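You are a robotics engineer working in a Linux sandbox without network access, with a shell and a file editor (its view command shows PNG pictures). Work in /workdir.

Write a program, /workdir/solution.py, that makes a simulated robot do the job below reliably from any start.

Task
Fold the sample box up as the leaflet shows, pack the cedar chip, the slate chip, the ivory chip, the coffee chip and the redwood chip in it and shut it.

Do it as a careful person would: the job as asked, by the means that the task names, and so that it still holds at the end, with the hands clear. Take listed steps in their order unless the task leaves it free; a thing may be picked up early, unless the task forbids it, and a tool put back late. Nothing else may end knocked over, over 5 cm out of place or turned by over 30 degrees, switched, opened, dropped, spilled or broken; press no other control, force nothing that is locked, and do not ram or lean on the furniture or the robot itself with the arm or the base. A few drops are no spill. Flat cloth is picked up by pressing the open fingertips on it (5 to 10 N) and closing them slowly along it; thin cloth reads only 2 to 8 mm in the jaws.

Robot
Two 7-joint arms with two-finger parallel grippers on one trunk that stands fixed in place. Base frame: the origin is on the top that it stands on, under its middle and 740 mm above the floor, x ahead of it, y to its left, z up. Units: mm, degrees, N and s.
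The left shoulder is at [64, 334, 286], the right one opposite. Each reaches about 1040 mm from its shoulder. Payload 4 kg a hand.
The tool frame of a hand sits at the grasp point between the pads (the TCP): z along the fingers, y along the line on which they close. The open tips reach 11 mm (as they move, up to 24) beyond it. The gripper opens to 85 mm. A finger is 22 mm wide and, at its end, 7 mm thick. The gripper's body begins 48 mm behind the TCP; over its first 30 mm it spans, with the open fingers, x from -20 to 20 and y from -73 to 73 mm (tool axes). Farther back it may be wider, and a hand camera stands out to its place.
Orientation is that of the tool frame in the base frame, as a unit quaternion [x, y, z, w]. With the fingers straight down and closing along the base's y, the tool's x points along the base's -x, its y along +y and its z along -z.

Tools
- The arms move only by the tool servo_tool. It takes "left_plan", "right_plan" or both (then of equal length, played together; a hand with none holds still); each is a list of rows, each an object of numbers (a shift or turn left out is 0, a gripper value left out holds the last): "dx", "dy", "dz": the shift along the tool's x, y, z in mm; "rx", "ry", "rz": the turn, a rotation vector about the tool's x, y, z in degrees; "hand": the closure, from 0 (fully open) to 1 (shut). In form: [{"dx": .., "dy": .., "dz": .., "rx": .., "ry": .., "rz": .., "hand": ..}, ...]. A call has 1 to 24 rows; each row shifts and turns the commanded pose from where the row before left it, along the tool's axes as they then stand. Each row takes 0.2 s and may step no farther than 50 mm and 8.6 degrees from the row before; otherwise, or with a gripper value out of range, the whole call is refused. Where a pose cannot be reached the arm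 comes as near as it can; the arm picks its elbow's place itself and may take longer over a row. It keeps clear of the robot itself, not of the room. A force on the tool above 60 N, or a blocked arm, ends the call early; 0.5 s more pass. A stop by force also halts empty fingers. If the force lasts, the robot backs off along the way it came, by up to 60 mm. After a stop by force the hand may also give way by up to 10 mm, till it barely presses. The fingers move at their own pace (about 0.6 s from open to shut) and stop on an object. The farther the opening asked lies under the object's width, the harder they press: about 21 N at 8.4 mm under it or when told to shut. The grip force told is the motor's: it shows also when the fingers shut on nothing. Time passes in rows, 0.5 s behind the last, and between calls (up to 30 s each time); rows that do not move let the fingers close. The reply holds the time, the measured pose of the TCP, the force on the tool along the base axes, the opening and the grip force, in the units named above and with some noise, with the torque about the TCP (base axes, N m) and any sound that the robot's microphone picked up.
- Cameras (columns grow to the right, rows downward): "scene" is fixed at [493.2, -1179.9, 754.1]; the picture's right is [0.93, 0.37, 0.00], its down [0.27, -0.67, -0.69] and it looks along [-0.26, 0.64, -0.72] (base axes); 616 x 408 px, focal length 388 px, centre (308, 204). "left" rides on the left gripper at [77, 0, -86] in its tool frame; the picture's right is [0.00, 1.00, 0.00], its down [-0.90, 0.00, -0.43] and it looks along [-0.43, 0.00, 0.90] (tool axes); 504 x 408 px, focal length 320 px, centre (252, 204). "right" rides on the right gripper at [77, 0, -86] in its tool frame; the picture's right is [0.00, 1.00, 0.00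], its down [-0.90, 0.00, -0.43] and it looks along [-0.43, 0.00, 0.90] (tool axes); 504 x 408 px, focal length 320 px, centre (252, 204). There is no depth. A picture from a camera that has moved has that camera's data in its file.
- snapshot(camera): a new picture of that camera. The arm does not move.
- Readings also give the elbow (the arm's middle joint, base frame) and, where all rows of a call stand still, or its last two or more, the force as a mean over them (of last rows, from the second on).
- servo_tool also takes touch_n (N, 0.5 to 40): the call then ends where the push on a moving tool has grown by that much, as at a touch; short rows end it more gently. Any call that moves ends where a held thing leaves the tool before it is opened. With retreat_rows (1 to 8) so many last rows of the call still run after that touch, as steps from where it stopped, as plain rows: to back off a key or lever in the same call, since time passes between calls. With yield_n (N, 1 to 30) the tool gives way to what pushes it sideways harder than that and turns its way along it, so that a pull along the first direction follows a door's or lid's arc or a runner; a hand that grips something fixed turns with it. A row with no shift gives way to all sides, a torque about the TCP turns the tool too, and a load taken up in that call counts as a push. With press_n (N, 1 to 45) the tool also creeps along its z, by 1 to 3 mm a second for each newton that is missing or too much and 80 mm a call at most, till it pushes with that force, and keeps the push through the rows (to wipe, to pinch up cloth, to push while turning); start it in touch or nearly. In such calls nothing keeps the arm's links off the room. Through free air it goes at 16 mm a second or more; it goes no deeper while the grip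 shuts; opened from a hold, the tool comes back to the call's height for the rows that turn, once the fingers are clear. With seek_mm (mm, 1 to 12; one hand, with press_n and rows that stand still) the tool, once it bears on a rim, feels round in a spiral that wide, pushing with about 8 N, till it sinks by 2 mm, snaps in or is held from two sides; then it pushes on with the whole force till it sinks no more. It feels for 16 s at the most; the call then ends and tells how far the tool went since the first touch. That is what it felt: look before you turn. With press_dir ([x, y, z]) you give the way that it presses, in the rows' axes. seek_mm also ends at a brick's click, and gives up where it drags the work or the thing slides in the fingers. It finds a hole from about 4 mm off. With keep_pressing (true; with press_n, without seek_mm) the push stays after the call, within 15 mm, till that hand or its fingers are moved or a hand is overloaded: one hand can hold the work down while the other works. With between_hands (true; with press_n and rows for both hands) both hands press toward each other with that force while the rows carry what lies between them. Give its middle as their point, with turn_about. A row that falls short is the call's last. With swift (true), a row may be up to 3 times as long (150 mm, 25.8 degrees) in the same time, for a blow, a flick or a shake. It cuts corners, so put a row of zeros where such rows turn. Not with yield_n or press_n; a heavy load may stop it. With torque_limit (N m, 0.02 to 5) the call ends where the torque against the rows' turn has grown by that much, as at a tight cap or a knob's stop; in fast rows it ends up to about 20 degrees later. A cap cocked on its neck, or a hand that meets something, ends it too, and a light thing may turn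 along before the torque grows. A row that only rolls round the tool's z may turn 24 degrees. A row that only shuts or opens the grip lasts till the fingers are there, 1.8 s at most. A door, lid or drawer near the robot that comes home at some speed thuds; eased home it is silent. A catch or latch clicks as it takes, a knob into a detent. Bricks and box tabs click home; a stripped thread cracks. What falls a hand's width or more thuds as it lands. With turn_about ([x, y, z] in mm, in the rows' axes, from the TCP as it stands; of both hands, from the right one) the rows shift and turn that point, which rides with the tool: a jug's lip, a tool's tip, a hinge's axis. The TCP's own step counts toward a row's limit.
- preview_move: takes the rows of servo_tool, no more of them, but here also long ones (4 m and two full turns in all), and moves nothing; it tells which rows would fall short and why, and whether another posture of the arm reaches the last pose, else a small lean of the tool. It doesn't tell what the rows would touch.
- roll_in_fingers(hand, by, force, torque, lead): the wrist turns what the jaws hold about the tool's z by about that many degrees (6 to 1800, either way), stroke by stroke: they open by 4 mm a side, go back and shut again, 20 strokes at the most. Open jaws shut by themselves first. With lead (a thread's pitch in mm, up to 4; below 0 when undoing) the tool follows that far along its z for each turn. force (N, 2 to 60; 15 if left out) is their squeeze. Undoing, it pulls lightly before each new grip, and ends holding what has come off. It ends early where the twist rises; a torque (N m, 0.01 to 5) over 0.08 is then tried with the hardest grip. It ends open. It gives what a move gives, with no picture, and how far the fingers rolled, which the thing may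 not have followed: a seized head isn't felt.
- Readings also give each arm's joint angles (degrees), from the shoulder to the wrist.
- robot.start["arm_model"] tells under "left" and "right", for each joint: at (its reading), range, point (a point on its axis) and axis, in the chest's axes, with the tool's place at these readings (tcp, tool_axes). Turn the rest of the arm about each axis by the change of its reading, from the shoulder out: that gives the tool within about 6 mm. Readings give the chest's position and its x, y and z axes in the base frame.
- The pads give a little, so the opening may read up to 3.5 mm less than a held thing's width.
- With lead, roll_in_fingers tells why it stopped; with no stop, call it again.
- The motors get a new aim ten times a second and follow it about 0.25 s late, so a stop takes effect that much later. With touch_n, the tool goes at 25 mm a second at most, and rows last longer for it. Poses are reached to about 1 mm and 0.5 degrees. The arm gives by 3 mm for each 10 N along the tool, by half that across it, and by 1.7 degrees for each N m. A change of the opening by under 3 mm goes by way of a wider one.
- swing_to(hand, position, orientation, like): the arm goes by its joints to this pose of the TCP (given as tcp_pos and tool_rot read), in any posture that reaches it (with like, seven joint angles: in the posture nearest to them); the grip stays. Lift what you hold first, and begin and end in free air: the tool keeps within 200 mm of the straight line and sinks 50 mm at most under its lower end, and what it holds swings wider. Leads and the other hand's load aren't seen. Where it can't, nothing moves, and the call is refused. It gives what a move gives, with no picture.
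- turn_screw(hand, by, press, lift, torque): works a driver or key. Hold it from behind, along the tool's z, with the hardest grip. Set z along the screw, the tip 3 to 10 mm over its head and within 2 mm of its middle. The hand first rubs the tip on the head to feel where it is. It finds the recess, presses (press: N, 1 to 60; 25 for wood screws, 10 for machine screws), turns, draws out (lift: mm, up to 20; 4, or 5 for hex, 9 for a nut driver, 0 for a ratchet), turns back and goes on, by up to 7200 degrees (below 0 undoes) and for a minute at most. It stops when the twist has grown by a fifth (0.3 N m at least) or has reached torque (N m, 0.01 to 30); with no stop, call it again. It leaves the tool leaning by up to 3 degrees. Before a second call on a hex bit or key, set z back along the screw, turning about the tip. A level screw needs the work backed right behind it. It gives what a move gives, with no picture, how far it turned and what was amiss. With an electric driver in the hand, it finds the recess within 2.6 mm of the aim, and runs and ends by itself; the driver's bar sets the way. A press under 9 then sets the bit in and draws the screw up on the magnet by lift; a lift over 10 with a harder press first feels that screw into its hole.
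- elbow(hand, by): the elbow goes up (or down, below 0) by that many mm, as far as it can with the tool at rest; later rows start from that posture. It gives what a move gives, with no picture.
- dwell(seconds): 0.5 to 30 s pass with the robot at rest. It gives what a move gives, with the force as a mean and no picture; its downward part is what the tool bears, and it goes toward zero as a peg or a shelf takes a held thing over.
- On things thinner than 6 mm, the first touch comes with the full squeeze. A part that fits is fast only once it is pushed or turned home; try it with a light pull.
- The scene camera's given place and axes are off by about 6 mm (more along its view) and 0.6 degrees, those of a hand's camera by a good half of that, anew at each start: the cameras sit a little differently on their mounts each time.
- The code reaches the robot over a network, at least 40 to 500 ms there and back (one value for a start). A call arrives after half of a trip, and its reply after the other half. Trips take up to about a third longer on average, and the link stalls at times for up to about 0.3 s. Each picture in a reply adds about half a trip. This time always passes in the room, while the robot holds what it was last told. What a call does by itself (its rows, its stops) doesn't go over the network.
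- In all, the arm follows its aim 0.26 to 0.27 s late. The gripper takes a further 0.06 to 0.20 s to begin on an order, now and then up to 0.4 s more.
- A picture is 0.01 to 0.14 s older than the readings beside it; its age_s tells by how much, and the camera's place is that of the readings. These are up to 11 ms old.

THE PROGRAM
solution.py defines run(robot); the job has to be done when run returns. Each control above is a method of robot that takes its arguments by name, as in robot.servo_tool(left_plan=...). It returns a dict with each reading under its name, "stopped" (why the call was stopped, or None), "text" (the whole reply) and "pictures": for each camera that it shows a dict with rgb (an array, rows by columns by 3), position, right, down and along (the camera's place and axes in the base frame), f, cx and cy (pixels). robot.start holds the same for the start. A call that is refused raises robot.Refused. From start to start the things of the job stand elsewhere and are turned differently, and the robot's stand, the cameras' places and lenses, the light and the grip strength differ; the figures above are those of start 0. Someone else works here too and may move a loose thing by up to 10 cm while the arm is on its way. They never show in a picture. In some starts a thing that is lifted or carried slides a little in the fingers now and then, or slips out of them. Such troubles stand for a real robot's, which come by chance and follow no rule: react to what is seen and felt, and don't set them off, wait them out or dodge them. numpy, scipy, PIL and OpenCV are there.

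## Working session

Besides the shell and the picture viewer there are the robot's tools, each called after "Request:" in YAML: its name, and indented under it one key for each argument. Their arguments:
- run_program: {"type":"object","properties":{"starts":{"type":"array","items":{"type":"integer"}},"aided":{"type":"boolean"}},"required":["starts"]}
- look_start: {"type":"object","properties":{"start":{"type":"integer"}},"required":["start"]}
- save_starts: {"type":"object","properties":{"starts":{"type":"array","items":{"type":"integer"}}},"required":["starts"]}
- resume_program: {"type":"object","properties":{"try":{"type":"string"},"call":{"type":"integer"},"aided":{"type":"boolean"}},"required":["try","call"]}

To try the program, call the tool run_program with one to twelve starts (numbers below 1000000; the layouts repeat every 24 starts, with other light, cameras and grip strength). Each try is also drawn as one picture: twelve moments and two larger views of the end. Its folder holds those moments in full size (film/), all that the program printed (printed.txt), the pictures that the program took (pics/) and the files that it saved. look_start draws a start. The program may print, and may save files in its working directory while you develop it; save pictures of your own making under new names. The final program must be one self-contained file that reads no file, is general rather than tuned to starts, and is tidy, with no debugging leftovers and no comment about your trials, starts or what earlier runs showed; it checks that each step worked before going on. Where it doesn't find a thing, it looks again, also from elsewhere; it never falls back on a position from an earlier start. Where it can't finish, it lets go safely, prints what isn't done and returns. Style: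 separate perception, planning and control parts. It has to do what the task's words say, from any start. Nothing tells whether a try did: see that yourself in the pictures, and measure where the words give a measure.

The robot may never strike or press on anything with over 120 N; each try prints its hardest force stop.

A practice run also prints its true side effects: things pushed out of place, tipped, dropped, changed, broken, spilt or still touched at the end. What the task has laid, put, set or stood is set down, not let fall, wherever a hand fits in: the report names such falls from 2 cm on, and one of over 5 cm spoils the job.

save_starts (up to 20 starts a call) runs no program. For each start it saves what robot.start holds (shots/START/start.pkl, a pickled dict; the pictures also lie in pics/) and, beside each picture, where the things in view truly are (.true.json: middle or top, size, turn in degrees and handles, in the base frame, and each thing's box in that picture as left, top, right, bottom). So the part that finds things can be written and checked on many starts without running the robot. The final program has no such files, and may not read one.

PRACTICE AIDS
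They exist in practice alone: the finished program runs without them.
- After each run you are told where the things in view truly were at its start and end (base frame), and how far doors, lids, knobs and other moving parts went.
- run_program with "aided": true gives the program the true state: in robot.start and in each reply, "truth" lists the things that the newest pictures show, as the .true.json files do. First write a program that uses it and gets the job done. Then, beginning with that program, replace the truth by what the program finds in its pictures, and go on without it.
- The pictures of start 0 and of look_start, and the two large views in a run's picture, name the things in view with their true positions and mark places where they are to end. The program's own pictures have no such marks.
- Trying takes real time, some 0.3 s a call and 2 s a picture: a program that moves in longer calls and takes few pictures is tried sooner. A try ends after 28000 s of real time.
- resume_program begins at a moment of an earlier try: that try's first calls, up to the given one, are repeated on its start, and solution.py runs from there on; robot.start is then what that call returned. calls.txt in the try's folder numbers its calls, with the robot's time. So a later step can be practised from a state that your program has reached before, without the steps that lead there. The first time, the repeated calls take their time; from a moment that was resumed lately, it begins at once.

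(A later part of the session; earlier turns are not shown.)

Request:
run_program:
  starts: [1020,1022,1029,0,3,5,7,9,11,14,17,19]
  aided: true

```text
start 1020: the program ran to its end; ended at 1553 s after 691 calls; force stops 0; side effects: none; picture: runs/102_start1020/film.png
truly, at the start (base frame, mm): sample box middle [233.0, -523.0, 2.0], turned 157.0 degrees; cedar chip middle [290.0, -267.0, 10.0], turned -171.0 degrees; sample box inside top [232.0, -524.0, 3.0], turned 157.0 degrees; slate chip middle [340.0, -144.0, 10.0], turned 18.0 degrees; ivory chip middle [48.0, -206.0, 10.0], turned -40.0 degrees; coffee chip middle [133.0, -61.0, 10.0], turned 140.0 degrees; redwood chip middle [203.0, -183.0, 10.0], turned 118.0 degrees; sample box left front ear middle [402.0, -473.0, 2.0], turned to -0.0 degrees (shut 90.0, open 0.0); green t-shirt middle [192.0, 104.0, 41.0], its own corners (two of the hem, then the upper outer ends) [[328.0, 60.0, 2.0], [192.0, 86.0, 1.0], [278.0, 181.0, 3.0], [262.0, 25.0, 1.0]], the middle of its top edge [52.0, 113.0, 9.0], 13% lying open; sample box left side middle [357.0, -577.0, 2.0], turned to 0.0 degrees (shut 90.0, open 0.0); sample box front wall middle [277.0, -421.0, 2.0], turned to -0.0 degrees (shut 90.0, open 0.0); sample box wall top middle [288.0, -396.0, 2.0], turned to -0.0 degrees (shut 90.0, open 0.0); sample box inner wall middle [298.0, -371.0, 2.0], turned to -0.0 degrees (shut 90.0, open 0.0); sample box left back ear middle [313.0, -678.0, 2.0], turned to 0.0 degrees (shut 90.0, open 0.0); sample box back wall middle [189.0, -625.0, 2.0], turned to -0.0 degrees (shut 90.0, open 0.0); sample box right front ear middle [153.0, -366.0, 2.0], turned to -0.0 degrees (shut 90.0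, open 0.0)
truly, at the end (base frame, mm): sample box inside top [275.0, -241.0, 3.0], turned -46.0 degrees; sample box lid middle [277.0, -239.0, 49.0], turned to 90.0 degrees (shut 90.0, open 0.0); sample box wall top middle [214.0, -300.0, 50.0], turned to 82.1 degrees (shut 90.0, open 0.0); sample box lid flap middle [219.0, -295.0, 28.0], turned to 92.2 degrees (shut 90.0, open 0.0); sample box inner wall middle [217.0, -298.0, 27.0], turned to 97.0 degrees (shut 90.0, open 0.0); sample box front wall middle [212.0, -303.0, 26.0], turned to 89.5 degrees (shut 90.0, open 0.0); sample box back wall middle [336.0, -182.0, 26.0], turned to 90.5 degrees (shut 90.0, open 0.0); sample box left side middle [196.0, -162.0, 26.0], turned to 89.8 degrees (shut 90.0, open 0.0); sample box right lid wing middle [350.0, -318.0, 30.0], turned to 87.7 degrees (shut 90.0, open 0.0); sample box right side middle [352.0, -322.0, 26.0], turned to 89.5 degrees (shut 90.0, open 0.0); leaflet middle [-130.0, -501.0, 133.0], turned 82.0 degrees; brass center boss middle [32.0, -1100.0, 10.0], turned -90.0 degrees; green t-shirt middle [192.0, 104.0, 41.0], its own corners (two of the hem, then the upper outer ends) [[328.0, 60.0, 2.0], [192.0, 86.0, 1.0], [278.0, 181.0, 3.0], [262.0, 25.0, 1.0]], the middle of its top edge [52.0, 113.0, 9.0], 13% lying open
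truly, parts that move: sample box left front ear turns from 90 (shut) to 0 (open) degrees: -0 at the start, -34.8 to 141.2 on the way, 89.6 at the end; sample box left side turns from 90 (shut) to 0 (open) degrees: 0 at the start, 0 to 148.3 on the way, 89.8 at the end; sample box front wall turns from 90 (shut) to 0 (open) degrees: -0 at the start, -0 to 90 on the way, 89.5 at the end; sample box wall top turns from 90 (shut) to 0 (open) degrees: -0 at the start, -0 to 97.8 on the way, 82.1 at the end; sample box inner wall turns from 90 (shut) to 0 (open) degrees: -0 at the start, -0 to 106.2 on the way, 97 at the end; sample box left back ear turns from 90 (shut) to 0 (open) degrees: 0 at the start, -34.7 to 146.8 on the way, 90 at the end; sample box back wall turns from 90 (shut) to 0 (open) degrees: -0 at the start, -2.5 to 90.5 on the way, 90.5 at the end; sample box right front ear turns from 90 (shut) to 0 (open) degrees: -0 at the start, -36.1 to 143.6 on the way, 89.6 at the end
DONE
calls 691 cpu 133 fw90 wt82 iw97 bw90 lid90 lf92 rs90 rfe90 rbe90 rlw88 ls90 lfe90 lbe90 llw88

start 1022: the program ran to its end; ended at 1310 s after 596 calls; force stops 0; side effects: none; picture: runs/102_start1022/film.png
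truly, at the start (base frame, mm): sample box middle [506.0, -316.0, 2.0], turned -127.0 degrees; cedar chip middle [345.0, -90.0, 10.0], turned -42.0 degrees; sample box inside top [508.0, -317.0, 3.0], turned -127.0 degrees; slate chip middle [135.0, -145.0, 10.0], turned 45.0 degrees; ivory chip middle [385.0, 70.0, 10.0], turned 132.0 degrees; coffee chip middle [491.0, -55.0, 10.0], turned 165.0 degrees; redwood chip middle [259.0, -35.0, 10.0], turned 159.0 degrees; sample box left front ear middle [497.0, -140.0, 2.0], turned to 0.0 degrees (shut 90.0, open 0.0); sample box right side middle [425.0, -425.0, 2.0], turned to -0.0 degrees (shut 90.0, open 0.0); leaflet middle [281.0, -499.0, 133.0], turned 149.0 degrees; sample box right back ear middle [514.0, -491.0, 2.0], turned to 0.0 degrees (shut 90.0, open 0.0); sample box back wall middle [595.0, -382.0, 2.0], turned to -0.0 degrees (shut 90.0, open 0.0); sample box left side middle [587.0, -207.0, 2.0], turned to -0.0 degrees (shut 90.0, open 0.0); sample box right front ear middle [335.0, -358.0, 2.0], turned to 0.0 degrees (shut 90.0, open 0.0); sample box front wall middle [417.0, -250.0, 2.0], turned to 0.0 degrees (shut 90.0, open 0.0); sample box wall top middle [395.0, -234.0, 2.0], turned to 0.0 degrees (shut 90.0, open 0.0)
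truly, at the end (base frame, mm): sample box inside top [541.0, -206.0, 3.0], turned 115.0 degrees; sample box lid middle [538.0, -207.0, 49.0], turned to 90.0 degrees (shut 90.0, open 0.0); sample box wall top middle [618.0, -169.0, 50.0], turned to 82.0 degrees (shut 90.0, open 0.0); sample box lid flap middle [610.0, -173.0, 29.0], turned to 94.1 degrees (shut 90.0, open 0.0); sample box inner wall middle [614.0, -171.0, 27.0], turned to 97.1 degrees (shut 90.0, open 0.0); sample box front wall middle [620.0, -168.0, 26.0], turned to 89.5 degrees (shut 90.0, open 0.0); sample box left lid wing middle [587.0, -303.0, 30.0], turned to 87.7 degrees (shut 90.0, open 0.0); sample box back wall middle [464.0, -242.0, 26.0], turned to 90.5 degrees (shut 90.0, open 0.0); sample box right lid wing middle [494.0, -108.0, 30.0], turned to 87.7 degrees (shut 90.0, open 0.0); sample box right side middle [494.0, -104.0, 26.0], turned to 89.6 degrees (shut 90.0, open 0.0); sample box left side middle [590.0, -306.0, 26.0], turned to 89.5 degrees (shut 90.0, open 0.0); green t-shirt middle [133.0, 139.0, 41.0], its own corners (two of the hem, then the upper outer ends) [[260.0, 204.0, 2.0], [146.0, 126.0, 1.0], [139.0, 254.0, 3.0], [238.0, 132.0, 1.0]], the middle of its top edge [28.0, 46.0, 9.0], 13% lying open; leaflet middle [281.0, -499.0, 133.0], turned 149.0 degrees
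truly, parts that move: sample box left front ear turns from 90 (shut) to 0 (open) degrees: 0 at the start, -31.8 to 140 on the way, 89.6 at the end; sample box right side turns from 90 (shut) to 0 (open) degrees: -0 at the start, -0 to 153.4 on the way, 89.6 at the end; sample box right back ear turns from 90 (shut) to 0 (open) degrees: 0 at the start, -54.6 to 143.3 on the way, 90 at the end; sample box back wall turns from 90 (shut) to 0 (open) degrees: -0 at the start, -2.2 to 90.6 on the way, 90.5 at the end; sample box left side turns from 90 (shut) to 0 (open) degrees: -0 at the start, -0 to 147.6 on the way, 89.5 at the end; sample box right front ear turns from 90 (shut) to 0 (open) degrees: 0 at the start, -54.6 to 143.3 on the way, 89.6 at the end; sample box front wall turns from 90 (shut) to 0 (open) degrees: 0 at the start, 0 to 90.5 on the way, 89.5 at the end; sample box wall top turns from 90 (shut) to 0 (open) degrees: 0 at the start, 0 to 97.8 on the way, 82 at the end
DONE
calls 596 cpu 93 fw90 wt82 iw97 bw90 lid90 lf94 rs90 rfe90 rbe90 rlw88 ls90 lfe90 lbe93 llw88

start 1029: the program ran to its end; ended at 1615 s after 677 calls; force stops 0; side effects: none; picture: runs/102_start1029/film.png
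truly, at the start (base frame, mm): sample box middle [236.0, -461.0, 2.0], turned -176.0 degrees; cedar chip middle [88.0, -191.0, 10.0], turned 15.0 degrees; sample box inside top [236.0, -462.0, 3.0], turned -176.0 degrees; slate chip middle [150.0, -90.0, 10.0], turned -121.0 degrees; ivory chip middle [332.0, -144.0, 10.0], turned -176.0 degrees; coffee chip middle [188.0, -193.0, 10.0], turned 33.0 degrees; redwood chip middle [24.0, -101.0, 10.0], turned 77.0 degrees; green t-shirt middle [192.0, 104.0, 41.0], its own corners (two of the hem, then the upper outer ends) [[328.0, 60.0, 2.0], [192.0, 86.0, 1.0], [278.0, 181.0, 3.0], [262.0, 25.0, 1.0]], the middle of its top edge [52.0, 113.0, 9.0], 13% lying open; sample box left back ear middle [378.0, -562.0, 2.0], turned to 0.0 degrees (shut 90.0, open 0.0); sample box left side middle [371.0, -452.0, 2.0], turned to 0.0 degrees (shut 90.0, open 0.0); sample box left lid wing middle [375.0, -672.0, 2.0], turned to 0.0 degrees (shut 90.0, open 0.0); sample box left front ear middle [364.0, -340.0, 2.0], turned to -0.0 degrees (shut 90.0, open 0.0); sample box back wall middle [243.0, -571.0, 2.0], turned to -0.0 degrees (shut 90.0, open 0.0); sample box lid middle [249.0, -677.0, 2.0], turned to 0.0 degrees (shut 90.0, open 0.0); sample box inner wall middle [226.0, -296.0, 2.0], turned to -0.0 degrees (shut 90.0, open 0.0); sample box wall top middle [227.0, -323.0, 2.0], turned to -0.0 degrees (shut 90.0, open 0.0)
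truly, at the end (base frame, mm): sample box middle [304.0, -325.0, 2.0], turned -76.0 degrees; sample box inside top [305.0, -325.0, 3.0], turned -76.0 degrees; sample box lid middle [308.0, -324.0, 48.0], turned to 90.4 degrees (shut 90.0, open 0.0); sample box wall top middle [223.0, -346.0, 50.0], turned to 81.4 degrees (shut 90.0, open 0.0); sample box lid flap middle [230.0, -344.0, 27.0], turned to 93.1 degrees (shut 90.0, open 0.0); sample box inner wall middle [226.0, -345.0, 27.0], turned to 97.7 degrees (shut 90.0, open 0.0); sample box front wall middle [219.0, -346.0, 26.0], turned to 89.5 degrees (shut 90.0, open 0.0); sample box left lid wing middle [279.0, -220.0, 30.0], turned to 87.8 degrees (shut 90.0, open 0.0); sample box back wall middle [387.0, -304.0, 26.0], turned to 90.5 degrees (shut 90.0, open 0.0); sample box left side middle [276.0, -217.0, 26.0], turned to 89.8 degrees (shut 90.0, open 0.0); sample box right lid wing middle [331.0, -429.0, 30.0], turned to 87.8 degrees (shut 90.0, open 0.0); sample box right side middle [331.0, -433.0, 26.0], turned to 89.8 degrees (shut 90.0, open 0.0); brass center boss middle [32.0, -1100.0, 10.0], turned -90.0 degrees; west letter tile middle [117.0, -1100.0, 10.0], turned -100.0 degrees; leaflet middle [-113.0, -455.0, 133.0], turned 95.0 degrees; cream compass point middle [75.0, -1180.0, 10.0], turned -98.0 degrees
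truly, parts that move: sample box left back ear turns from 90 (shut) to 0 (open) degrees: 0 at the start, -45.8 to 145.5 on the way, 90 at the end; sample box left side turns from 90 (shut) to 0 (open) degrees: 0 at the start, 0 to 151 on the way, 89.8 at the end; sample box left lid wing turns from 90 (shut) to 0 (open) degrees: 0 at the start, 0 to 104.5 on the way, 87.8 at the end; sample box left front ear turns from 90 (shut) to 0 (open) degrees: -0 at the start, -45.8 to 144.5 on the way, 89.6 at the end; sample box back wall turns from 90 (shut) to 0 (open) degrees: -0 at the start, -2.4 to 90.5 on the way, 90.5 at the end; sample box lid turns from 90 (shut) to 0 (open) degrees: 0 at the start, -1.3 to 90.4 on the way, 90.4 at the end; sample box inner wall turns from 90 (shut) to 0 (open) degrees: -0 at the start, -0 to 109 on the way, 97.7 at the end; sample box wall top turns from 90 (shut) to 0 (open) degrees: -0 at the start, -0 to 98 on the way, 81.4 at the end
DONE
calls 677 cpu 108 fw90 wt81 iw98 bw90 lid90 lf93 rs90 rfe90 rbe90 rlw88 ls90 lfe90 lbe90 llw88

start 0: the program ran to its end; ended at 2040 s after 927 calls; force stops 0; side effects: sample redwood was dropped, not set down; redwood chip was let fall 11 cm into its place; picture: runs/102_start0/film.png
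truly, at the start (base frame, mm): sample box middle [281.0, -527.0, 2.0], turned -162.0 degrees; cedar chip middle [75.0, -124.0, 10.0], turned 111.0 degrees; sample box inside top [282.0, -528.0, 3.0], turned -162.0 degrees; slate chip middle [378.0, -195.0, 10.0], turned -8.0 degrees; ivory chip middle [256.0, -277.0, 10.0], turned -79.0 degrees; coffee chip middle [243.0, -176.0, 10.0], turned 18.0 degrees; redwood chip middle [136.0, -235.0, 10.0], turned 88.0 degrees; sample box left back ear middle [444.0, -590.0, 2.0], turned to 0.0 degrees (shut 90.0, open 0.0); sample box left lid wing middle [468.0, -697.0, 2.0], turned to 0.0 degrees (shut 90.0, open 0.0); sample box left side middle [411.0, -485.0, 2.0], turned to 0.0 degrees (shut 90.0, open 0.0); sample box back wall middle [315.0, -632.0, 2.0], turned to -0.0 degrees (shut 90.0, open 0.0); sample box lid middle [348.0, -732.0, 2.0], turned to -0.0 degrees (shut 90.0, open 0.0); sample box left front ear middle [376.0, -378.0, 2.0], turned to -0.0 degrees (shut 90.0, open 0.0); sample box lid flap middle [379.0, -829.0, 2.0], turned to 0.0 degrees (shut 90.0, open 0.0); sample box front wall middle [247.0, -421.0, 2.0], turned to -0.0 degrees (shut 90.0, open 0.0); sample box right back ear middle [186.0, -673.0, 2.0], turned to 0.0 degrees (shut 90.0, open 0.0)
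truly, at the end (base frame, mm): sample box middle [348.0, -566.0, 2.0], turned -23.0 degrees; cedar chip middle [390.0, -606.0, 13.0], turned -23.0 degrees; sample box inside top [349.0, -564.0, 3.0], turned -23.0 degrees; slate chip middle [364.0, -528.0, 13.0], turned 161.0 degrees; ivory chip middle [388.0, -604.0, 32.0], turned 158.0 degrees; coffee chip middle [291.0, -563.0, 13.0], turned 158.0 degrees; redwood chip middle [409.0, -515.0, 25.0], turned -5.0 degrees; sample box wall top middle [316.0, -643.0, 50.0], turned to 79.7 degrees (shut 90.0, open 0.0); sample box left back ear middle [304.0, -452.0, 26.0], turned to 79.5 degrees (shut 90.0, open 0.0); sample box right back ear middle [460.0, -518.0, 25.0], turned to 81.9 degrees (shut 90.0, open 0.0); sample box left side middle [245.0, -523.0, 26.0], turned to 89.5 degrees (shut 90.0, open 0.0); sample box inner wall middle [318.0, -639.0, 27.0], turned to 99.3 degrees (shut 90.0, open 0.0); sample box back wall middle [391.0, -464.0, 7.0], turned to 13.9 degrees (shut 90.0, open 0.0); sample box front wall middle [315.0, -646.0, 26.0], turned to 89.5 degrees (shut 90.0, open 0.0); sample box right side middle [451.0, -608.0, 26.0], turned to 90.6 degrees (shut 90.0, open 0.0); sample box lid middle [430.0, -369.0, 31.0], turned to -1.4 degrees (shut 90.0, open 0.0)
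truly, parts that move: sample box left back ear turns from 90 (shut) to 0 (open) degrees: 0 at the start, -54.6 to 153.6 on the way, 79.5 at the end; sample box left lid wing turns from 90 (shut) to 0 (open) degrees: 0 at the start, 0 to 100.5 on the way, 57 at the end; sample box left side turns from 90 (shut) to 0 (open) degrees: 0 at the start, 0 to 153.4 on the way, 89.5 at the end; sample box back wall turns from 90 (shut) to 0 (open) degrees: -0 at the start, -2.6 to 45.9 on the way, 13.9 at the end; sample box lid turns from 90 (shut) to 0 (open) degrees: -0 at the start, -1.9 to 3.9 on the way, -1.4 at the end; sample box left front ear turns from 90 (shut) to 0 (open) degrees: -0 at the start, -54.6 to 144.6 on the way, 89.6 at the end; sample box lid flap turns from 90 (shut) to 0 (open) degrees: 0 at the start, 0 to 156.5 on the way, 93.4 at the end; sample box front wall turns from 90 (shut) to 0 (open) degrees: -0 at the start, -0 to 90.3 on the way, 89.5 at the end
FAIL <run_path>.Trouble: only 4 chips are in the box
calls 927 cpu 203 fw90 wt80 iw99 bw14 lf93 rs91 rfe90 rbe82 rlw58 ls90 lfe90 lbe80 llw57

start 3: the program ran to its end; ended at 5471 s after 2174 calls; force stops 0; side effects: sample coffee on the floor; sample coffee was dropped, not set down; picture: runs/102_start3/film.png
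truly, at the start (base frame, mm): sample box middle [289.0, -526.0, 2.0], turned -165.0 degrees; cedar chip middle [304.0, -269.0, 10.0], turned 113.0 degrees; sample box inside top [290.0, -528.0, 3.0], turned -165.0 degrees; slate chip middle [390.0, -124.0, 10.0], turned 46.0 degrees; ivory chip middle [224.0, -144.0, 10.0], turned 160.0 degrees; coffee chip middle [31.0, -172.0, 10.0], turned 56.0 degrees; redwood chip middle [185.0, -259.0, 10.0], turned 61.0 degrees; sample box left side middle [420.0, -492.0, 2.0], turned to 0.0 degrees (shut 90.0, open 0.0); sample box left front ear middle [392.0, -383.0, 2.0], turned to -0.0 degrees (shut 90.0, open 0.0); sample box left back ear middle [448.0, -599.0, 2.0], turned to 0.0 degrees (shut 90.0, open 0.0); sample box front wall middle [261.0, -419.0, 2.0], turned to -0.0 degrees (shut 90.0, open 0.0); sample box wall top middle [254.0, -393.0, 2.0], turned to -0.0 degrees (shut 90.0, open 0.0); sample box back wall middle [317.0, -633.0, 2.0], turned to -0.0 degrees (shut 90.0, open 0.0); sample box inner wall middle [247.0, -367.0, 2.0], turned to -0.0 degrees (shut 90.0, open 0.0); green t-shirt middle [242.0, 54.0, 41.0], its own corners (two of the hem, then the upper outer ends) [[378.0, 10.0, 2.0], [242.0, 35.0, 1.0], [328.0, 131.0, 3.0], [312.0, -25.0, 1.0]], the middle of its top edge [102.0, 63.0, 9.0], 13% lying open; sample box left lid wing middle [466.0, -707.0, 2.0], turned to 0.0 degrees (shut 90.0, open 0.0)
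truly, at the end (base frame, mm): sample box middle [221.0, -854.0, 2.0], turned -89.0 degrees; cedar chip middle [262.0, -851.0, 13.0], turned -90.0 degrees; sample box inside top [222.0, -854.0, 3.0], turned -89.0 degrees; slate chip middle [203.0, -802.0, 13.0], turned -89.0 degrees; ivory chip middle [210.0, -906.0, 32.0], turned 92.0 degrees; redwood chip middle [209.0, -909.0, 13.0], turned -88.0 degrees; sample box wall top middle [137.0, -856.0, 50.0], turned to 82.9 degrees (shut 90.0, open 0.0); sample box left back ear middle [304.0, -767.0, 26.0], turned to 85.6 degrees (shut 90.0, open 0.0); sample box right back ear middle [308.0, -937.0, 26.0], turned to 84.1 degrees (shut 90.0, open 0.0); sample box left side middle [218.0, -742.0, 26.0], turned to 90.0 degrees (shut 90.0, open 0.0); sample box back wall middle [329.0, -851.0, 11.0], turned to 23.9 degrees (shut 90.0, open 0.0); sample box inner wall middle [141.0, -856.0, 27.0], turned to 96.2 degrees (shut 90.0, open 0.0); sample box front wall middle [134.0, -856.0, 26.0], turned to 89.4 degrees (shut 90.0, open 0.0); sample box right side middle [223.0, -965.0, 26.0], turned to 89.8 degrees (shut 90.0, open 0.0); sample box lid middle [427.0, -849.0, 52.0], turned to -1.9 degrees (shut 90.0, open 0.0); sample box left lid wing middle [421.0, -733.0, 68.0], turned to 60.0 degrees (shut 90.0, open 0.0)
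truly, parts that move: sample box left side turns from 90 (shut) to 0 (open) degrees: 0 at the start, 0 to 149.7 on the way, 90 at the end; sample box left front ear turns from 90 (shut) to 0 (open) degrees: -0 at the start, -40.8 to 144.7 on the way, 89.6 at the end; sample box left back ear turns from 90 (shut) to 0 (open) degrees: 0 at the start, -40.7 to 146.2 on the way, 85.6 at the end; sample box front wall turns from 90 (shut) to 0 (open) degrees: -0 at the start, -0 to 90 on the way, 89.4 at the end; sample box wall top turns from 90 (shut) to 0 (open) degrees: -0 at the start, -0 to 98.1 on the way, 82.9 at the end; sample box back wall turns from 90 (shut) to 0 (open) degrees: -0 at the start, -2.4 to 65.9 on the way, 23.9 at the end; sample box inner wall turns from 90 (shut) to 0 (open) degrees: -0 at the start, -0 to 107.3 on the way, 96.2 at the end; sample box left lid wing turns from 90 (shut) to 0 (open) degrees: 0 at the start, 0 to 104.1 on the way, 60 at the end
FAIL <run_path>.Trouble: only 4 chips are in the box
calls 2173 cpu 444 fw89 wt83 iw96 bw24 lf95 rs90 rfe90 rbe84 rlw60 ls90 lfe90 lbe86 llw60

start 5: the program ran to its end; ended at 2176 s after 916 calls; force stops 0; side effects: sample redwood was dropped, not set down; redwood chip was let fall 8 cm into its place; picture: runs/102_start5/film.png
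truly, at the start (base frame, mm): sample box middle [239.0, -503.0, 2.0], turned 173.0 degrees; cedar chip middle [328.0, -184.0, 10.0], turned 175.0 degrees; sample box inside top [239.0, -505.0, 3.0], turned 173.0 degrees; slate chip middle [313.0, -76.0, 10.0], turned -138.0 degrees; ivory chip middle [167.0, -237.0, 10.0], turned -156.0 degrees; coffee chip middle [74.0, -126.0, 10.0], turned 117.0 degrees; redwood chip middle [181.0, -86.0, 10.0], turned -46.0 degrees; sample box left side middle [374.0, -519.0, 2.0], turned to 0.0 degrees (shut 90.0, open 0.0); sample box left back ear middle [361.0, -628.0, 2.0], turned to 0.0 degrees (shut 90.0, open 0.0); sample box left front ear middle [387.0, -407.0, 2.0], turned to -0.0 degrees (shut 90.0, open 0.0); sample box left lid wing middle [339.0, -736.0, 2.0], turned to 0.0 degrees (shut 90.0, open 0.0); sample box back wall middle [226.0, -613.0, 2.0], turned to -0.0 degrees (shut 90.0, open 0.0); sample box front wall middle [252.0, -393.0, 2.0], turned to -0.0 degrees (shut 90.0, open 0.0); sample box wall top middle [255.0, -366.0, 2.0], turned to -0.0 degrees (shut 90.0, open 0.0); sample box lid middle [214.0, -718.0, 2.0], turned to 0.0 degrees (shut 90.0, open 0.0); sample box inner wall middle [258.0, -339.0, 2.0], turned to -0.0 degrees (shut 90.0, open 0.0)
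truly, at the end (base frame, mm): sample box middle [274.0, -491.0, 2.0], turned -60.0 degrees; sample box inside top [276.0, -490.0, 3.0], turned -60.0 degrees; redwood chip middle [223.0, -463.0, 32.0], turned -60.0 degrees; sample box lid middle [278.0, -489.0, 48.0], turned to 90.3 degrees (shut 90.0, open 0.0); sample box wall top middle [202.0, -533.0, 50.0], turned to 80.6 degrees (shut 90.0, open 0.0); sample box lid flap middle [209.0, -529.0, 28.0], turned to 93.8 degrees (shut 90.0, open 0.0); sample box inner wall middle [205.0, -531.0, 27.0], turned to 98.4 degrees (shut 90.0, open 0.0); sample box front wall middle [199.0, -535.0, 26.0], turned to 89.5 degrees (shut 90.0, open 0.0); sample box left lid wing middle [221.0, -397.0, 30.0], turned to 87.8 degrees (shut 90.0, open 0.0); sample box back wall middle [349.0, -447.0, 26.0], turned to 90.5 degrees (shut 90.0, open 0.0); sample box right lid wing middle [330.0, -583.0, 30.0], turned to 87.7 degrees (shut 90.0, open 0.0); sample box left side middle [218.0, -395.0, 26.0], turned to 89.8 degrees (shut 90.0, open 0.0); sample box right side middle [331.0, -587.0, 26.0], turned to 89.5 degrees (shut 90.0, open 0.0); sample box left back ear middle [303.0, -376.0, 26.0], turned to 90.0 degrees (shut 90.0, open 0.0); green t-shirt middle [192.0, 104.0, 41.0], its own corners (two of the hem, then the upper outer ends) [[328.0, 60.0, 2.0], [192.0, 86.0, 1.0], [278.0, 181.0, 3.0], [262.0, 25.0, 1.0]], the middle of its top edge [52.0, 113.0, 9.0], 13% lying open; leaflet middle [-128.0, -525.0, 133.0], turned 81.0 degrees
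truly, parts that move: sample box left side turns from 90 (shut) to 0 (open) degrees: 0 at the start, 0 to 152.3 on the way, 89.8 at the end; sample box left back ear turns from 90 (shut) to 0 (open) degrees: 0 at the start, -50.6 to 149.2 on the way, 90 at the end; sample box left front ear turns from 90 (shut) to 0 (open) degrees: -0 at the start, -50.7 to 145.2 on the way, 89.6 at the end; sample box left lid wing turns from 90 (shut) to 0 (open) degrees: 0 at the start, 0 to 103.7 on the way, 87.8 at the end; sample box back wall turns from 90 (shut) to 0 (open) degrees: -0 at the start, -2.6 to 90.5 on the way, 90.5 at the end; sample box front wall turns from 90 (shut) to 0 (open) degrees: -0 at the start, -0 to 90.3 on the way, 89.5 at the end; sample box wall top turns from 90 (shut) to 0 (open) degrees: -0 at the start, -0 to 97.7 on the way, 80.6 at the end; sample box lid turns from 90 (shut) to 0 (open) degrees: 0 at the start, -2.5 to 90.3 on the way, 90.3 at the end
DONE
calls 916 cpu 171 fw90 wt81 iw98 bw90 lid90 lf94 rs90 rfe90 rbe90 rlw88 ls90 lfe90 lbe90 llw88

start 7: the program ran to its end; ended at 1943 s after 830 calls; force stops 0; side effects: none; picture: runs/102_start7/film.png
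truly, at the start (base frame, mm): sample box middle [201.0, -491.0, 2.0], turned 180.0 degrees; cedar chip middle [202.0, -180.0, 10.0], turned -119.0 degrees; sample box inside top [201.0, -492.0, 3.0], turned 180.0 degrees; slate chip middle [118.0, -212.0, 10.0], turned 4.0 degrees; ivory chip middle [308.0, -50.0, 10.0], turned -99.0 degrees; coffee chip middle [327.0, -200.0, 10.0], turned -105.0 degrees; redwood chip middle [114.0, -84.0, 10.0], turned -31.0 degrees; sample box left back ear middle [336.0, -602.0, 2.0], turned to 0.0 degrees (shut 90.0, open 0.0); sample box left side middle [337.0, -492.0, 2.0], turned to 0.0 degrees (shut 90.0, open 0.0); sample box left lid wing middle [325.0, -711.0, 2.0], turned to 0.0 degrees (shut 90.0, open 0.0); sample box left front ear middle [338.0, -379.0, 2.0], turned to -0.0 degrees (shut 90.0, open 0.0); sample box back wall middle [200.0, -602.0, 2.0], turned to -0.0 degrees (shut 90.0, open 0.0); sample box lid middle [199.0, -707.0, 2.0], turned to 0.0 degrees (shut 90.0, open 0.0); sample box front wall middle [202.0, -380.0, 2.0], turned to -0.0 degrees (shut 90.0, open 0.0)
truly, at the end (base frame, mm): sample box inside top [285.0, -260.0, 3.0], turned -61.0 degrees; sample box lid middle [287.0, -259.0, 49.0], turned to 89.9 degrees (shut 90.0, open 0.0); sample box wall top middle [211.0, -302.0, 50.0], turned to 80.8 degrees (shut 90.0, open 0.0); sample box lid flap middle [218.0, -298.0, 29.0], turned to 94.1 degrees (shut 90.0, open 0.0); sample box inner wall middle [214.0, -300.0, 27.0], turned to 98.3 degrees (shut 90.0, open 0.0); sample box front wall middle [208.0, -304.0, 26.0], turned to 89.5 degrees (shut 90.0, open 0.0); sample box left lid wing middle [232.0, -166.0, 30.0], turned to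 87.8 degrees (shut 90.0, open 0.0); sample box back wall middle [359.0, -219.0, 26.0], turned to 90.5 degrees (shut 90.0, open 0.0); sample box left side middle [229.0, -164.0, 26.0], turned to 89.7 degrees (shut 90.0, open 0.0); sample box right lid wing middle [337.0, -354.0, 30.0], turned to 87.8 degrees (shut 90.0, open 0.0); sample box right side middle [338.0, -359.0, 26.0], turned to 89.8 degrees (shut 90.0, open 0.0); green t-shirt middle [192.0, 104.0, 41.0], its own corners (two of the hem, then the upper outer ends) [[328.0, 60.0, 2.0], [192.0, 86.0, 1.0], [278.0, 181.0, 3.0], [262.0, 25.0, 1.0]], the middle of its top edge [52.0, 113.0, 9.0], 13% lying open
truly, parts that move: sample box left back ear turns from 90 (shut) to 0 (open) degrees: 0 at the start, -38.9 to 144.9 on the way, 90 at the end; sample box left side turns from 90 (shut) to 0 (open) degrees: 0 at the start, 0 to 149.2 on the way, 89.7 at the end; sample box left lid wing turns from 90 (shut) to 0 (open) degrees: 0 at the start, 0 to 104.4 on the way, 87.8 at the end; sample box left front ear turns from 90 (shut) to 0 (open) degrees: -0 at the start, -39 to 146.8 on the way, 89.6 at the end; sample box back wall turns from 90 (shut) to 0 (open) degrees: -0 at the start, -2.2 to 90.5 on the way, 90.5 at the end; sample box lid turns from 90 (shut) to 0 (open) degrees: 0 at the start, -3.1 to 89.9 on the way, 89.9 at the end; sample box front wall turns from 90 (shut) to 0 (open) degrees: -0 at the start, -0 to 90.5 on the way, 89.5 at the end; sample box lid flap turns from 90 (shut) to 0 (open) degrees: 0 at the start, 0 to 157.7 on the way, 94.1 at the end
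DONE
calls 830 cpu 152 fw90 wt81 iw98 bw90 lid90 lf94 rs90 rfe90 rbe90 rlw88 ls90 lfe90 lbe90 llw88

start 9: the program ran to its end; ended at 2387 s after 1010 calls; force stops 0; side effects: sample redwood was dropped, not set down; sample slate was dropped, not set down; slate chip was let fall 15 cm into its place; picture: runs/102_start9/film.png
truly, at the start (base frame, mm): sample box middle [271.0, -547.0, 2.0], turned 163.0 degrees; cedar chip middle [398.0, -181.0, 10.0], turned -129.0 degrees; sample box inside top [271.0, -548.0, 3.0], turned 163.0 degrees; slate chip middle [97.0, -204.0, 10.0], turned -25.0 degrees; ivory chip middle [371.0, -291.0, 10.0], turned 32.0 degrees; coffee chip middle [284.0, -180.0, 10.0], turned -166.0 degrees; redwood chip middle [192.0, -137.0, 10.0], turned -117.0 degrees; green t-shirt middle [242.0, 54.0, 41.0], its own corners (two of the hem, then the upper outer ends) [[378.0, 10.0, 2.0], [242.0, 36.0, 1.0], [328.0, 131.0, 3.0], [312.0, -25.0, 1.0]], the middle of its top edge [102.0, 63.0, 9.0], 13% lying open; sample box left front ear middle [433.0, -478.0, 2.0], turned to -0.0 degrees (shut 90.0, open 0.0); sample box left side middle [401.0, -586.0, 2.0], turned to 0.0 degrees (shut 90.0, open 0.0); sample box front wall middle [303.0, -441.0, 2.0], turned to -0.0 degrees (shut 90.0, open 0.0); sample box wall top middle [311.0, -414.0, 2.0], turned to -0.0 degrees (shut 90.0, open 0.0); sample box inner wall middle [319.0, -389.0, 2.0], turned to -0.0 degrees (shut 90.0, open 0.0); sample box left back ear middle [369.0, -691.0, 2.0], turned to 0.0 degrees (shut 90.0, open 0.0); sample box back wall middle [239.0, -653.0, 2.0], turned to -0.0 degrees (shut 90.0, open 0.0); sample box right front ear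 middle [174.0, -400.0, 2.0], turned to -0.0 degrees (shut 90.0, open 0.0)
truly, at the end (base frame, mm): sample box middle [196.0, -289.0, 2.0], turned -72.0 degrees; cedar chip middle [231.0, -274.0, 13.0], turned 108.0 degrees; sample box inside top [198.0, -288.0, 3.0], turned -72.0 degrees; ivory chip middle [161.0, -244.0, 13.0], turned 109.0 degrees; coffee chip middle [232.0, -343.0, 24.0], turned 97.0 degrees; redwood chip middle [174.0, -348.0, 13.0], turned 97.0 degrees; sample box lid flap middle [190.0, -291.0, 121.0], turned to 95.2 degrees (shut 90.0, open 0.0); sample box lid middle [259.0, -268.0, 83.0], turned to 104.6 degrees (shut 90.0, open 0.0); sample box left lid wing middle [213.0, -173.0, 71.0], turned to 96.3 degrees (shut 90.0, open 0.0); sample box right lid wing middle [277.0, -372.0, 71.0], turned to 96.7 degrees (shut 90.0, open 0.0); sample box wall top middle [117.0, -314.0, 50.0], turned to 80.9 degrees (shut 90.0, open 0.0); sample box back wall middle [298.0, -256.0, 15.0], turned to 33.5 degrees (shut 90.0, open 0.0); sample box left side middle [162.0, -183.0, 26.0], turned to 90.9 degrees (shut 90.0, open 0.0); sample box right side middle [230.0, -394.0, 26.0], turned to 91.3 degrees (shut 90.0, open 0.0); sample box inner wall middle [120.0, -313.0, 27.0], turned to 98.2 degrees (shut 90.0, open 0.0); sample box front wall middle [114.0, -315.0, 26.0], turned to 89.5 degrees (shut 90.0, open 0.0)
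truly, parts that move: sample box left front ear turns from 90 (shut) to 0 (open) degrees: -0 at the start, -42.7 to 141.9 on the way, 89.6 at the end; sample box left side turns from 90 (shut) to 0 (open) degrees: 0 at the start, 0 to 150.2 on the way, 90.9 at the end; sample box front wall turns from 90 (shut) to 0 (open) degrees: -0 at the start, -0 to 90.6 on the way, 89.5 at the end; sample box wall top turns from 90 (shut) to 0 (open) degrees: -0 at the start, -0 to 98.1 on the way, 80.9 at the end; sample box inner wall turns from 90 (shut) to 0 (open) degrees: -0 at the start, -0 to 104.8 on the way, 98.2 at the end; sample box left back ear turns from 90 (shut) to 0 (open) degrees: 0 at the start, -42.7 to 172 on the way, 172 at the end; sample box back wall turns from 90 (shut) to 0 (open) degrees: -0 at the start, -2.3 to 65.7 on the way, 33.5 at the end; sample box right front ear turns from 90 (shut) to 0 (open) degrees: -0 at the start, -38.1 to 141.1 on the way, 89.6 at the end
FAIL <run_path>.Trouble: the lid is not folded: there is no place on the table for this step
calls 1010 cpu 286 fw90 wt81 iw98 bw34 lid105 lf95 rs91 rfe90 rbe172 rlw97 ls91 lfe90 lbe172 llw96

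start 11: the program ran to its end; ended at 2175 s after 970 calls; force stops 0; side effects: sample ivory was dropped, not set down; sample redwood was dropped, not set down; ivory chip was let fall 10 cm into its place; redwood chip was let fall 10 cm into its place; picture: runs/102_start11/film.png
truly, at the start (base frame, mm): sample box middle [159.0, -533.0, 2.0], turned 162.0 degrees; cedar chip middle [269.0, -210.0, 10.0], turned -76.0 degrees; sample box inside top [159.0, -535.0, 3.0], turned 162.0 degrees; slate chip middle [262.0, -65.0, 10.0], turned 85.0 degrees; ivory chip middle [170.0, -206.0, 10.0], turned 107.0 degrees; coffee chip middle [99.0, -120.0, 10.0], turned 122.0 degrees; redwood chip middle [67.0, -229.0, 10.0], turned 33.0 degrees; sample box left front ear middle [322.0, -467.0, 2.0], turned to -0.0 degrees (shut 90.0, open 0.0); sample box left side middle [288.0, -574.0, 2.0], turned to 0.0 degrees (shut 90.0, open 0.0); sample box inner wall middle [209.0, -376.0, 2.0], turned to -0.0 degrees (shut 90.0, open 0.0); sample box wall top middle [201.0, -402.0, 2.0], turned to -0.0 degrees (shut 90.0, open 0.0); sample box front wall middle [193.0, -428.0, 2.0], turned to -0.0 degrees (shut 90.0, open 0.0); sample box left back ear middle [255.0, -679.0, 2.0], turned to 0.0 degrees (shut 90.0, open 0.0)
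truly, at the end (base frame, mm): sample box middle [251.0, -387.0, 2.0], turned -60.0 degrees; cedar chip middle [284.0, -366.0, 13.0], turned 119.0 degrees; sample box inside top [252.0, -386.0, 3.0], turned -60.0 degrees; slate chip middle [268.0, -437.0, 32.0], turned -60.0 degrees; ivory chip middle [272.0, -449.0, 13.0], turned 126.0 degrees; coffee chip middle [208.0, -351.0, 13.0], turned -59.0 degrees; redwood chip middle [251.0, -307.0, 24.0], turned -58.0 degrees; sample box wall top middle [179.0, -428.0, 50.0], turned to 80.5 degrees (shut 90.0, open 0.0); sample box left back ear middle [283.0, -271.0, 25.0], turned to 86.2 degrees (shut 90.0, open 0.0); sample box left side middle [196.0, -291.0, 26.0], turned to 91.6 degrees (shut 90.0, open 0.0); sample box inner wall middle [182.0, -426.0, 27.0], turned to 98.6 degrees (shut 90.0, open 0.0); sample box right back ear middle [368.0, -417.0, 26.0], turned to 84.6 degrees (shut 90.0, open 0.0); sample box front wall middle [176.0, -430.0, 26.0], turned to 89.5 degrees (shut 90.0, open 0.0); sample box back wall middle [346.0, -332.0, 8.0], turned to 14.5 degrees (shut 90.0, open 0.0); sample box right side middle [307.0, -483.0, 26.0], turned to 90.0 degrees (shut 90.0, open 0.0); sample box lid middle [435.0, -280.0, 31.0], turned to -1.7 degrees (shut 90.0, open 0.0)
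truly, parts that move: sample box left front ear turns from 90 (shut) to 0 (open) degrees: -0 at the start, -51.5 to 143.8 on the way, 89.6 at the end; sample box left side turns from 90 (shut) to 0 (open) degrees: 0 at the start, 0 to 152.5 on the way, 91.6 at the end; sample box inner wall turns from 90 (shut) to 0 (open) degrees: -0 at the start, -0 to 102.5 on the way, 98.6 at the end; sample box wall top turns from 90 (shut) to 0 (open) degrees: -0 at the start, -0 to 98.2 on the way, 80.5 at the end; sample box front wall turns from 90 (shut) to 0 (open) degrees: -0 at the start, -0 to 90.6 on the way, 89.5 at the end; sample box left back ear turns from 90 (shut) to 0 (open) degrees: 0 at the start, -51.5 to 151.2 on the way, 86.2 at the end; sample box left lid wing turns from 90 (shut) to 0 (open) degrees: 0 at the start, 0 to 103.6 on the way, 59.1 at the end; sample box lid turns from 90 (shut) to 0 (open) degrees: 0 at the start, -1.9 to 3.7 on the way, -1.7 at the end
FAIL <run_path>.Trouble: only 4 chips are in the box
calls 969 cpu 249 fw90 wt80 iw99 bw14 lf95 rs90 rfe90 rbe85 rlw54 ls92 lfe90 lbe86 llw59

start 14: the program ran to its end; ended at 4573 s after 1835 calls; force stops 0; side effects: sample cedar was dropped, not set down; cedar chip was let fall 10 cm into its place; picture: runs/102_start14/film.png
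truly, at the start (base frame, mm): sample box middle [506.0, -317.0, 2.0], turned -127.0 degrees; cedar chip middle [345.0, -90.0, 10.0], turned -42.0 degrees; sample box inside top [507.0, -318.0, 3.0], turned -127.0 degrees; slate chip middle [134.0, -145.0, 10.0], turned 45.0 degrees; ivory chip middle [385.0, 70.0, 10.0], turned 132.0 degrees; coffee chip middle [491.0, -56.0, 10.0], turned 165.0 degrees; redwood chip middle [259.0, -35.0, 10.0], turned 159.0 degrees; sample box left front ear middle [496.0, -141.0, 2.0], turned to 0.0 degrees (shut 90.0, open 0.0); sample box right back ear middle [514.0, -491.0, 2.0], turned to 0.0 degrees (shut 90.0, open 0.0); sample box right side middle [425.0, -425.0, 2.0], turned to -0.0 degrees (shut 90.0, open 0.0); sample box back wall middle [595.0, -383.0, 2.0], turned to -0.0 degrees (shut 90.0, open 0.0); leaflet middle [281.0, -500.0, 133.0], turned 149.0 degrees; sample box left side middle [587.0, -208.0, 2.0], turned to -0.0 degrees (shut 90.0, open 0.0); sample box right lid wing middle [607.0, -548.0, 2.0], turned to 0.0 degrees (shut 90.0, open 0.0); sample box lid middle [679.0, -446.0, 2.0], turned to 0.0 degrees (shut 90.0, open 0.0); sample box right front ear middle [335.0, -358.0, 2.0], turned to 0.0 degrees (shut 90.0, open 0.0)
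truly, at the end (base frame, mm): sample box middle [670.0, -271.0, 2.0], turned 140.0 degrees; cedar chip middle [724.0, -289.0, 13.0], turned 135.0 degrees; sample box inside top [669.0, -272.0, 3.0], turned 140.0 degrees; slate chip middle [644.0, -220.0, 13.0], turned 140.0 degrees; ivory chip middle [648.0, -299.0, 13.0], turned -39.0 degrees; coffee chip middle [388.0, -23.0, 23.0], turned 28.0 degrees; redwood chip middle [643.0, -221.0, 31.0], turned 140.0 degrees; sample box wall top middle [724.0, -207.0, 50.0], turned to 80.2 degrees (shut 90.0, open 0.0); sample box inner wall middle [721.0, -210.0, 27.0], turned to 98.8 degrees (shut 90.0, open 0.0); sample box front wall middle [726.0, -204.0, 26.0], turned to 89.5 degrees (shut 90.0, open 0.0); sample box right side middle [585.0, -200.0, 26.0], turned to 89.9 degrees (shut 90.0, open 0.0); sample box right back ear middle [551.0, -283.0, 26.0], turned to 85.4 degrees (shut 90.0, open 0.0); sample box left side middle [756.0, -342.0, 26.0], turned to 90.1 degrees (shut 90.0, open 0.0); sample box left back ear middle [681.0, -390.0, 25.0], turned to 86.6 degrees (shut 90.0, open 0.0); sample box back wall middle [601.0, -355.0, 11.0], turned to 23.3 degrees (shut 90.0, open 0.0); sample box lid middle [538.0, -430.0, 51.0], turned to -1.2 degrees (shut 90.0, open 0.0)
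truly, parts that move: sample box left front ear turns from 90 (shut) to 0 (open) degrees: 0 at the start, -45.2 to 142.8 on the way, 89.6 at the end; sample box right back ear turns from 90 (shut) to 0 (open) degrees: 0 at the start, -52.6 to 146.1 on the way, 85.4 at the end; sample box right side turns from 90 (shut) to 0 (open) degrees: -0 at the start, -0 to 152.9 on the way, 89.9 at the end; sample box back wall turns from 90 (shut) to 0 (open) degrees: -0 at the start, -2 to 64.2 on the way, 23.3 at the end; sample box left side turns from 90 (shut) to 0 (open) degrees: -0 at the start, -0 to 150.8 on the way, 90.1 at the end; sample box right lid wing turns from 90 (shut) to 0 (open) degrees: 0 at the start, 0 to 104.5 on the way, 60.1 at the end; sample box lid turns from 90 (shut) to 0 (open) degrees: 0 at the start, -2.3 to 1.5 on the way, -1.2 at the end; sample box right front ear turns from 90 (shut) to 0 (open) degrees: 0 at the start, -52.7 to 141.1 on the way, 89.6 at the end
FAIL <run_path>.Trouble: only 4 chips are in the box
calls 1835 cpu 414 fw90 wt80 iw99 bw23 lf93 rs90 rfe90 rbe85 rlw60 ls90 lfe90 lbe87 llw60

start 17: the program ran to its end; ended at 1967 s after 777 calls; force stops 0; side effects: sample redwood was dropped, not set down; redwood chip was let fall 9 cm into its place; picture: runs/102_start17/film.png
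truly, at the start (base frame, mm): sample box middle [171.0, 545.0, 2.0], turned 33.0 degrees; cedar chip middle [132.0, 233.0, 10.0], turned 179.0 degrees; sample box inside top [170.0, 547.0, 3.0], turned 33.0 degrees; slate chip middle [5.0, 139.0, 10.0], turned 111.0 degrees; ivory chip middle [285.0, 213.0, 10.0], turned -100.0 degrees; coffee chip middle [147.0, 70.0, 10.0], turned 117.0 degrees; redwood chip middle [281.0, 84.0, 10.0], turned 153.0 degrees; leaflet middle [490.0, 461.0, 133.0], turned -96.0 degrees; sample box right front ear middle [346.0, 524.0, 2.0], turned to -0.0 degrees (shut 90.0, open 0.0); sample box right side middle [285.0, 619.0, 2.0], turned to 0.0 degrees (shut 90.0, open 0.0); sample box right back ear middle [225.0, 711.0, 2.0], turned to 0.0 degrees (shut 90.0, open 0.0); sample box front wall middle [231.0, 452.0, 2.0], turned to -0.0 degrees (shut 90.0, open 0.0); green t-shirt middle [158.0, -154.0, 41.0], its own corners (two of the hem, then the upper outer ends) [[22.0, -110.0, 2.0], [158.0, -136.0, 1.0], [72.0, -231.0, 3.0], [88.0, -75.0, 1.0]], the middle of its top edge [298.0, -163.0, 9.0], 13% lying open; sample box wall top middle [246.0, 429.0, 2.0], turned to 0.0 degrees (shut 90.0, open 0.0); sample box inner wall middle [261.0, 407.0, 2.0], turned to 0.0 degrees (shut 90.0, open 0.0); sample box back wall middle [111.0, 638.0, 2.0], turned to 0.0 degrees (shut 90.0, open 0.0)
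truly, at the end (base frame, mm): sample box middle [151.0, 524.0, 2.0], turned 12.0 degrees; cedar chip middle [203.0, 519.0, 32.0], turned -166.0 degrees; sample box inside top [151.0, 526.0, 3.0], turned 12.0 degrees; slate chip middle [106.0, 487.0, 32.0], turned 12.0 degrees; ivory chip middle [106.0, 486.0, 13.0], turned 18.0 degrees; coffee chip middle [205.0, 517.0, 13.0], turned 16.0 degrees; redwood chip middle [144.0, 559.0, 13.0], turned 17.0 degrees; sample box lid flap middle [95.0, 779.0, 109.0], turned to 93.6 degrees (shut 90.0, open 0.0); sample box wall top middle [169.0, 442.0, 50.0], turned to 80.7 degrees (shut 90.0, open 0.0); sample box front wall middle [170.0, 439.0, 26.0], turned to 89.5 degrees (shut 90.0, open 0.0); sample box inner wall middle [168.0, 446.0, 27.0], turned to 98.3 degrees (shut 90.0, open 0.0); sample box right front ear middle [249.0, 460.0, 26.0], turned to 89.6 degrees (shut 90.0, open 0.0); sample box lid middle [108.0, 723.0, 50.0], turned to 25.1 degrees (shut 90.0, open 0.0); sample box left lid wing middle [-5.0, 693.0, 66.0], turned to 60.1 degrees (shut 90.0, open 0.0); sample box right lid wing middle [223.0, 742.0, 66.0], turned to 58.9 degrees (shut 90.0, open 0.0); sample box right side middle [260.0, 548.0, 26.0], turned to 89.6 degrees (shut 90.0, open 0.0)
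truly, parts that move: sample box right front ear turns from 90 (shut) to 0 (open) degrees: -0 at the start, -48.6 to 142.4 on the way, 89.6 at the end; sample box right side turns from 90 (shut) to 0 (open) degrees: 0 at the start, 0 to 151.8 on the way, 89.6 at the end; sample box right back ear turns from 90 (shut) to 0 (open) degrees: 0 at the start, -48.6 to 152.3 on the way, 88.5 at the end; sample box front wall turns from 90 (shut) to 0 (open) degrees: -0 at the start, -0 to 89.8 on the way, 89.5 at the end; sample box wall top turns from 90 (shut) to 0 (open) degrees: 0 at the start, 0 to 97.7 on the way, 80.7 at the end; sample box inner wall turns from 90 (shut) to 0 (open) degrees: 0 at the start, 0 to 105.4 on the way, 98.3 at the end; sample box back wall turns from 90 (shut) to 0 (open) degrees: 0 at the start, -2.4 to 65.9 on the way, 6.8 at the end; sample box left side turns from 90 (shut) to 0 (open) degrees: 0 at the start, 0 to 152.1 on the way, 89.9 at the end
FAIL <run_path>.Trouble: the lid is not folded: there is no place on the table for this step
calls 777 cpu 628 fw90 wt81 iw98 bw7 lid25 lf94 rs90 rfe90 rbe88 rlw59 ls90 lfe90 lbe86 llw60

start 19: the program ran to its end; ended at 1229 s after 522 calls; force stops 0; side effects: sample slate was dropped, not set down; slate chip was let fall 17 cm into its place; picture: runs/102_start19/film.png
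truly, at the start (base frame, mm): sample box middle [254.0, -521.0, 2.0], turned -175.0 degrees; cedar chip middle [336.0, -250.0, 10.0], turned 133.0 degrees; sample box inside top [254.0, -523.0, 3.0], turned -175.0 degrees; slate chip middle [414.0, -157.0, 10.0], turned 1.0 degrees; ivory chip middle [133.0, -109.0, 10.0], turned -110.0 degrees; coffee chip middle [274.0, -149.0, 10.0], turned -157.0 degrees; redwood chip middle [122.0, -242.0, 10.0], turned 107.0 degrees; sample box left side middle [389.0, -510.0, 2.0], turned to 0.0 degrees (shut 90.0, open 0.0); sample box left back ear middle [398.0, -620.0, 2.0], turned to 0.0 degrees (shut 90.0, open 0.0); sample box left front ear middle [380.0, -398.0, 2.0], turned to -0.0 degrees (shut 90.0, open 0.0); sample box left lid wing middle [397.0, -729.0, 2.0], turned to 0.0 degrees (shut 90.0, open 0.0); green t-shirt middle [242.0, 54.0, 41.0], its own corners (two of the hem, then the upper outer ends) [[378.0, 10.0, 2.0], [242.0, 35.0, 1.0], [328.0, 131.0, 3.0], [312.0, -25.0, 1.0]], the middle of its top edge [102.0, 63.0, 9.0], 13% lying open; sample box back wall middle [263.0, -631.0, 2.0], turned to -0.0 degrees (shut 90.0, open 0.0); sample box front wall middle [245.0, -411.0, 2.0], turned to -0.0 degrees (shut 90.0, open 0.0); sample box lid middle [272.0, -737.0, 2.0], turned to 0.0 degrees (shut 90.0, open 0.0); sample box wall top middle [243.0, -383.0, 2.0], turned to -0.0 degrees (shut 90.0, open 0.0)
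truly, at the end (base frame, mm): sample box middle [293.0, -567.0, 41.0], turned -38.0 degrees; cedar chip middle [336.0, -250.0, 10.0], turned 133.0 degrees; sample box inside top [294.0, -565.0, 41.0], turned -38.0 degrees; slate chip middle [421.0, -474.0, 13.0], turned 155.0 degrees; ivory chip middle [133.0, -109.0, 10.0], turned -110.0 degrees; coffee chip middle [274.0, -149.0, 10.0], turned -157.0 degrees; redwood chip middle [122.0, -242.0, 10.0], turned 107.0 degrees; sample box wall top middle [261.0, -608.0, 122.0], turned to 80.4 degrees (shut 90.0, open 0.0); green t-shirt middle [242.0, 54.0, 41.0], its own corners (two of the hem, then the upper outer ends) [[378.0, 10.0, 2.0], [242.0, 35.0, 1.0], [328.0, 131.0, 3.0], [312.0, -25.0, 1.0]], the middle of its top edge [102.0, 63.0, 9.0], 13% lying open; sample box inner wall middle [257.0, -614.0, 100.0], turned to 98.6 degrees (shut 90.0, open 0.0); sample box front wall middle [252.0, -619.0, 102.0], turned to 89.5 degrees (shut 90.0, open 0.0); sample box right side middle [388.0, -626.0, 62.0], turned to 89.9 degrees (shut 90.0, open 0.0); sample box left side middle [212.0, -490.0, 62.0], turned to 90.3 degrees (shut 90.0, open 0.0); sample box right back ear middle [413.0, -550.0, 24.0], turned to 85.9 degrees (shut 90.0, open 0.0); sample box left back ear middle [280.0, -446.0, 23.0], turned to 85.2 degrees (shut 90.0, open 0.0); sample box back wall middle [355.0, -487.0, 2.0], turned to 27.0 degrees (shut 90.0, open 0.0)
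truly, parts that move: sample box left side turns from 90 (shut) to 0 (open) degrees: 0 at the start, 0 to 154.4 on the way, 90.3 at the end; sample box left back ear turns from 90 (shut) to 0 (open) degrees: 0 at the start, -58 to 146.2 on the way, 85.2 at the end; sample box left front ear turns from 90 (shut) to 0 (open) degrees: -0 at the start, -58 to 146.8 on the way, 89.6 at the end; sample box left lid wing turns from 90 (shut) to 0 (open) degrees: 0 at the start, 0 to 104 on the way, 59.3 at the end; sample box back wall turns from 90 (shut) to 0 (open) degrees: -0 at the start, -2.3 to 65.3 on the way, 27 at the end; sample box front wall turns from 90 (shut) to 0 (open) degrees: -0 at the start, -0 to 89.7 on the way, 89.5 at the end; sample box lid turns from 90 (shut) to 0 (open) degrees: 0 at the start, -1.4 to 4.6 on the way, -0 at the end; sample box wall top turns from 90 (shut) to 0 (open) degrees: -0 at the start, -0 to 97.7 on the way, 80.4 at the end
FAIL <run_path>.Trouble: the box is not to be seen
calls 522 cpu 108 fw90 wt80 iw99 bw27 lf94 rs90 rfe90 rbe86 rlw61 ls90 lfe90 lbe85 llw59
```

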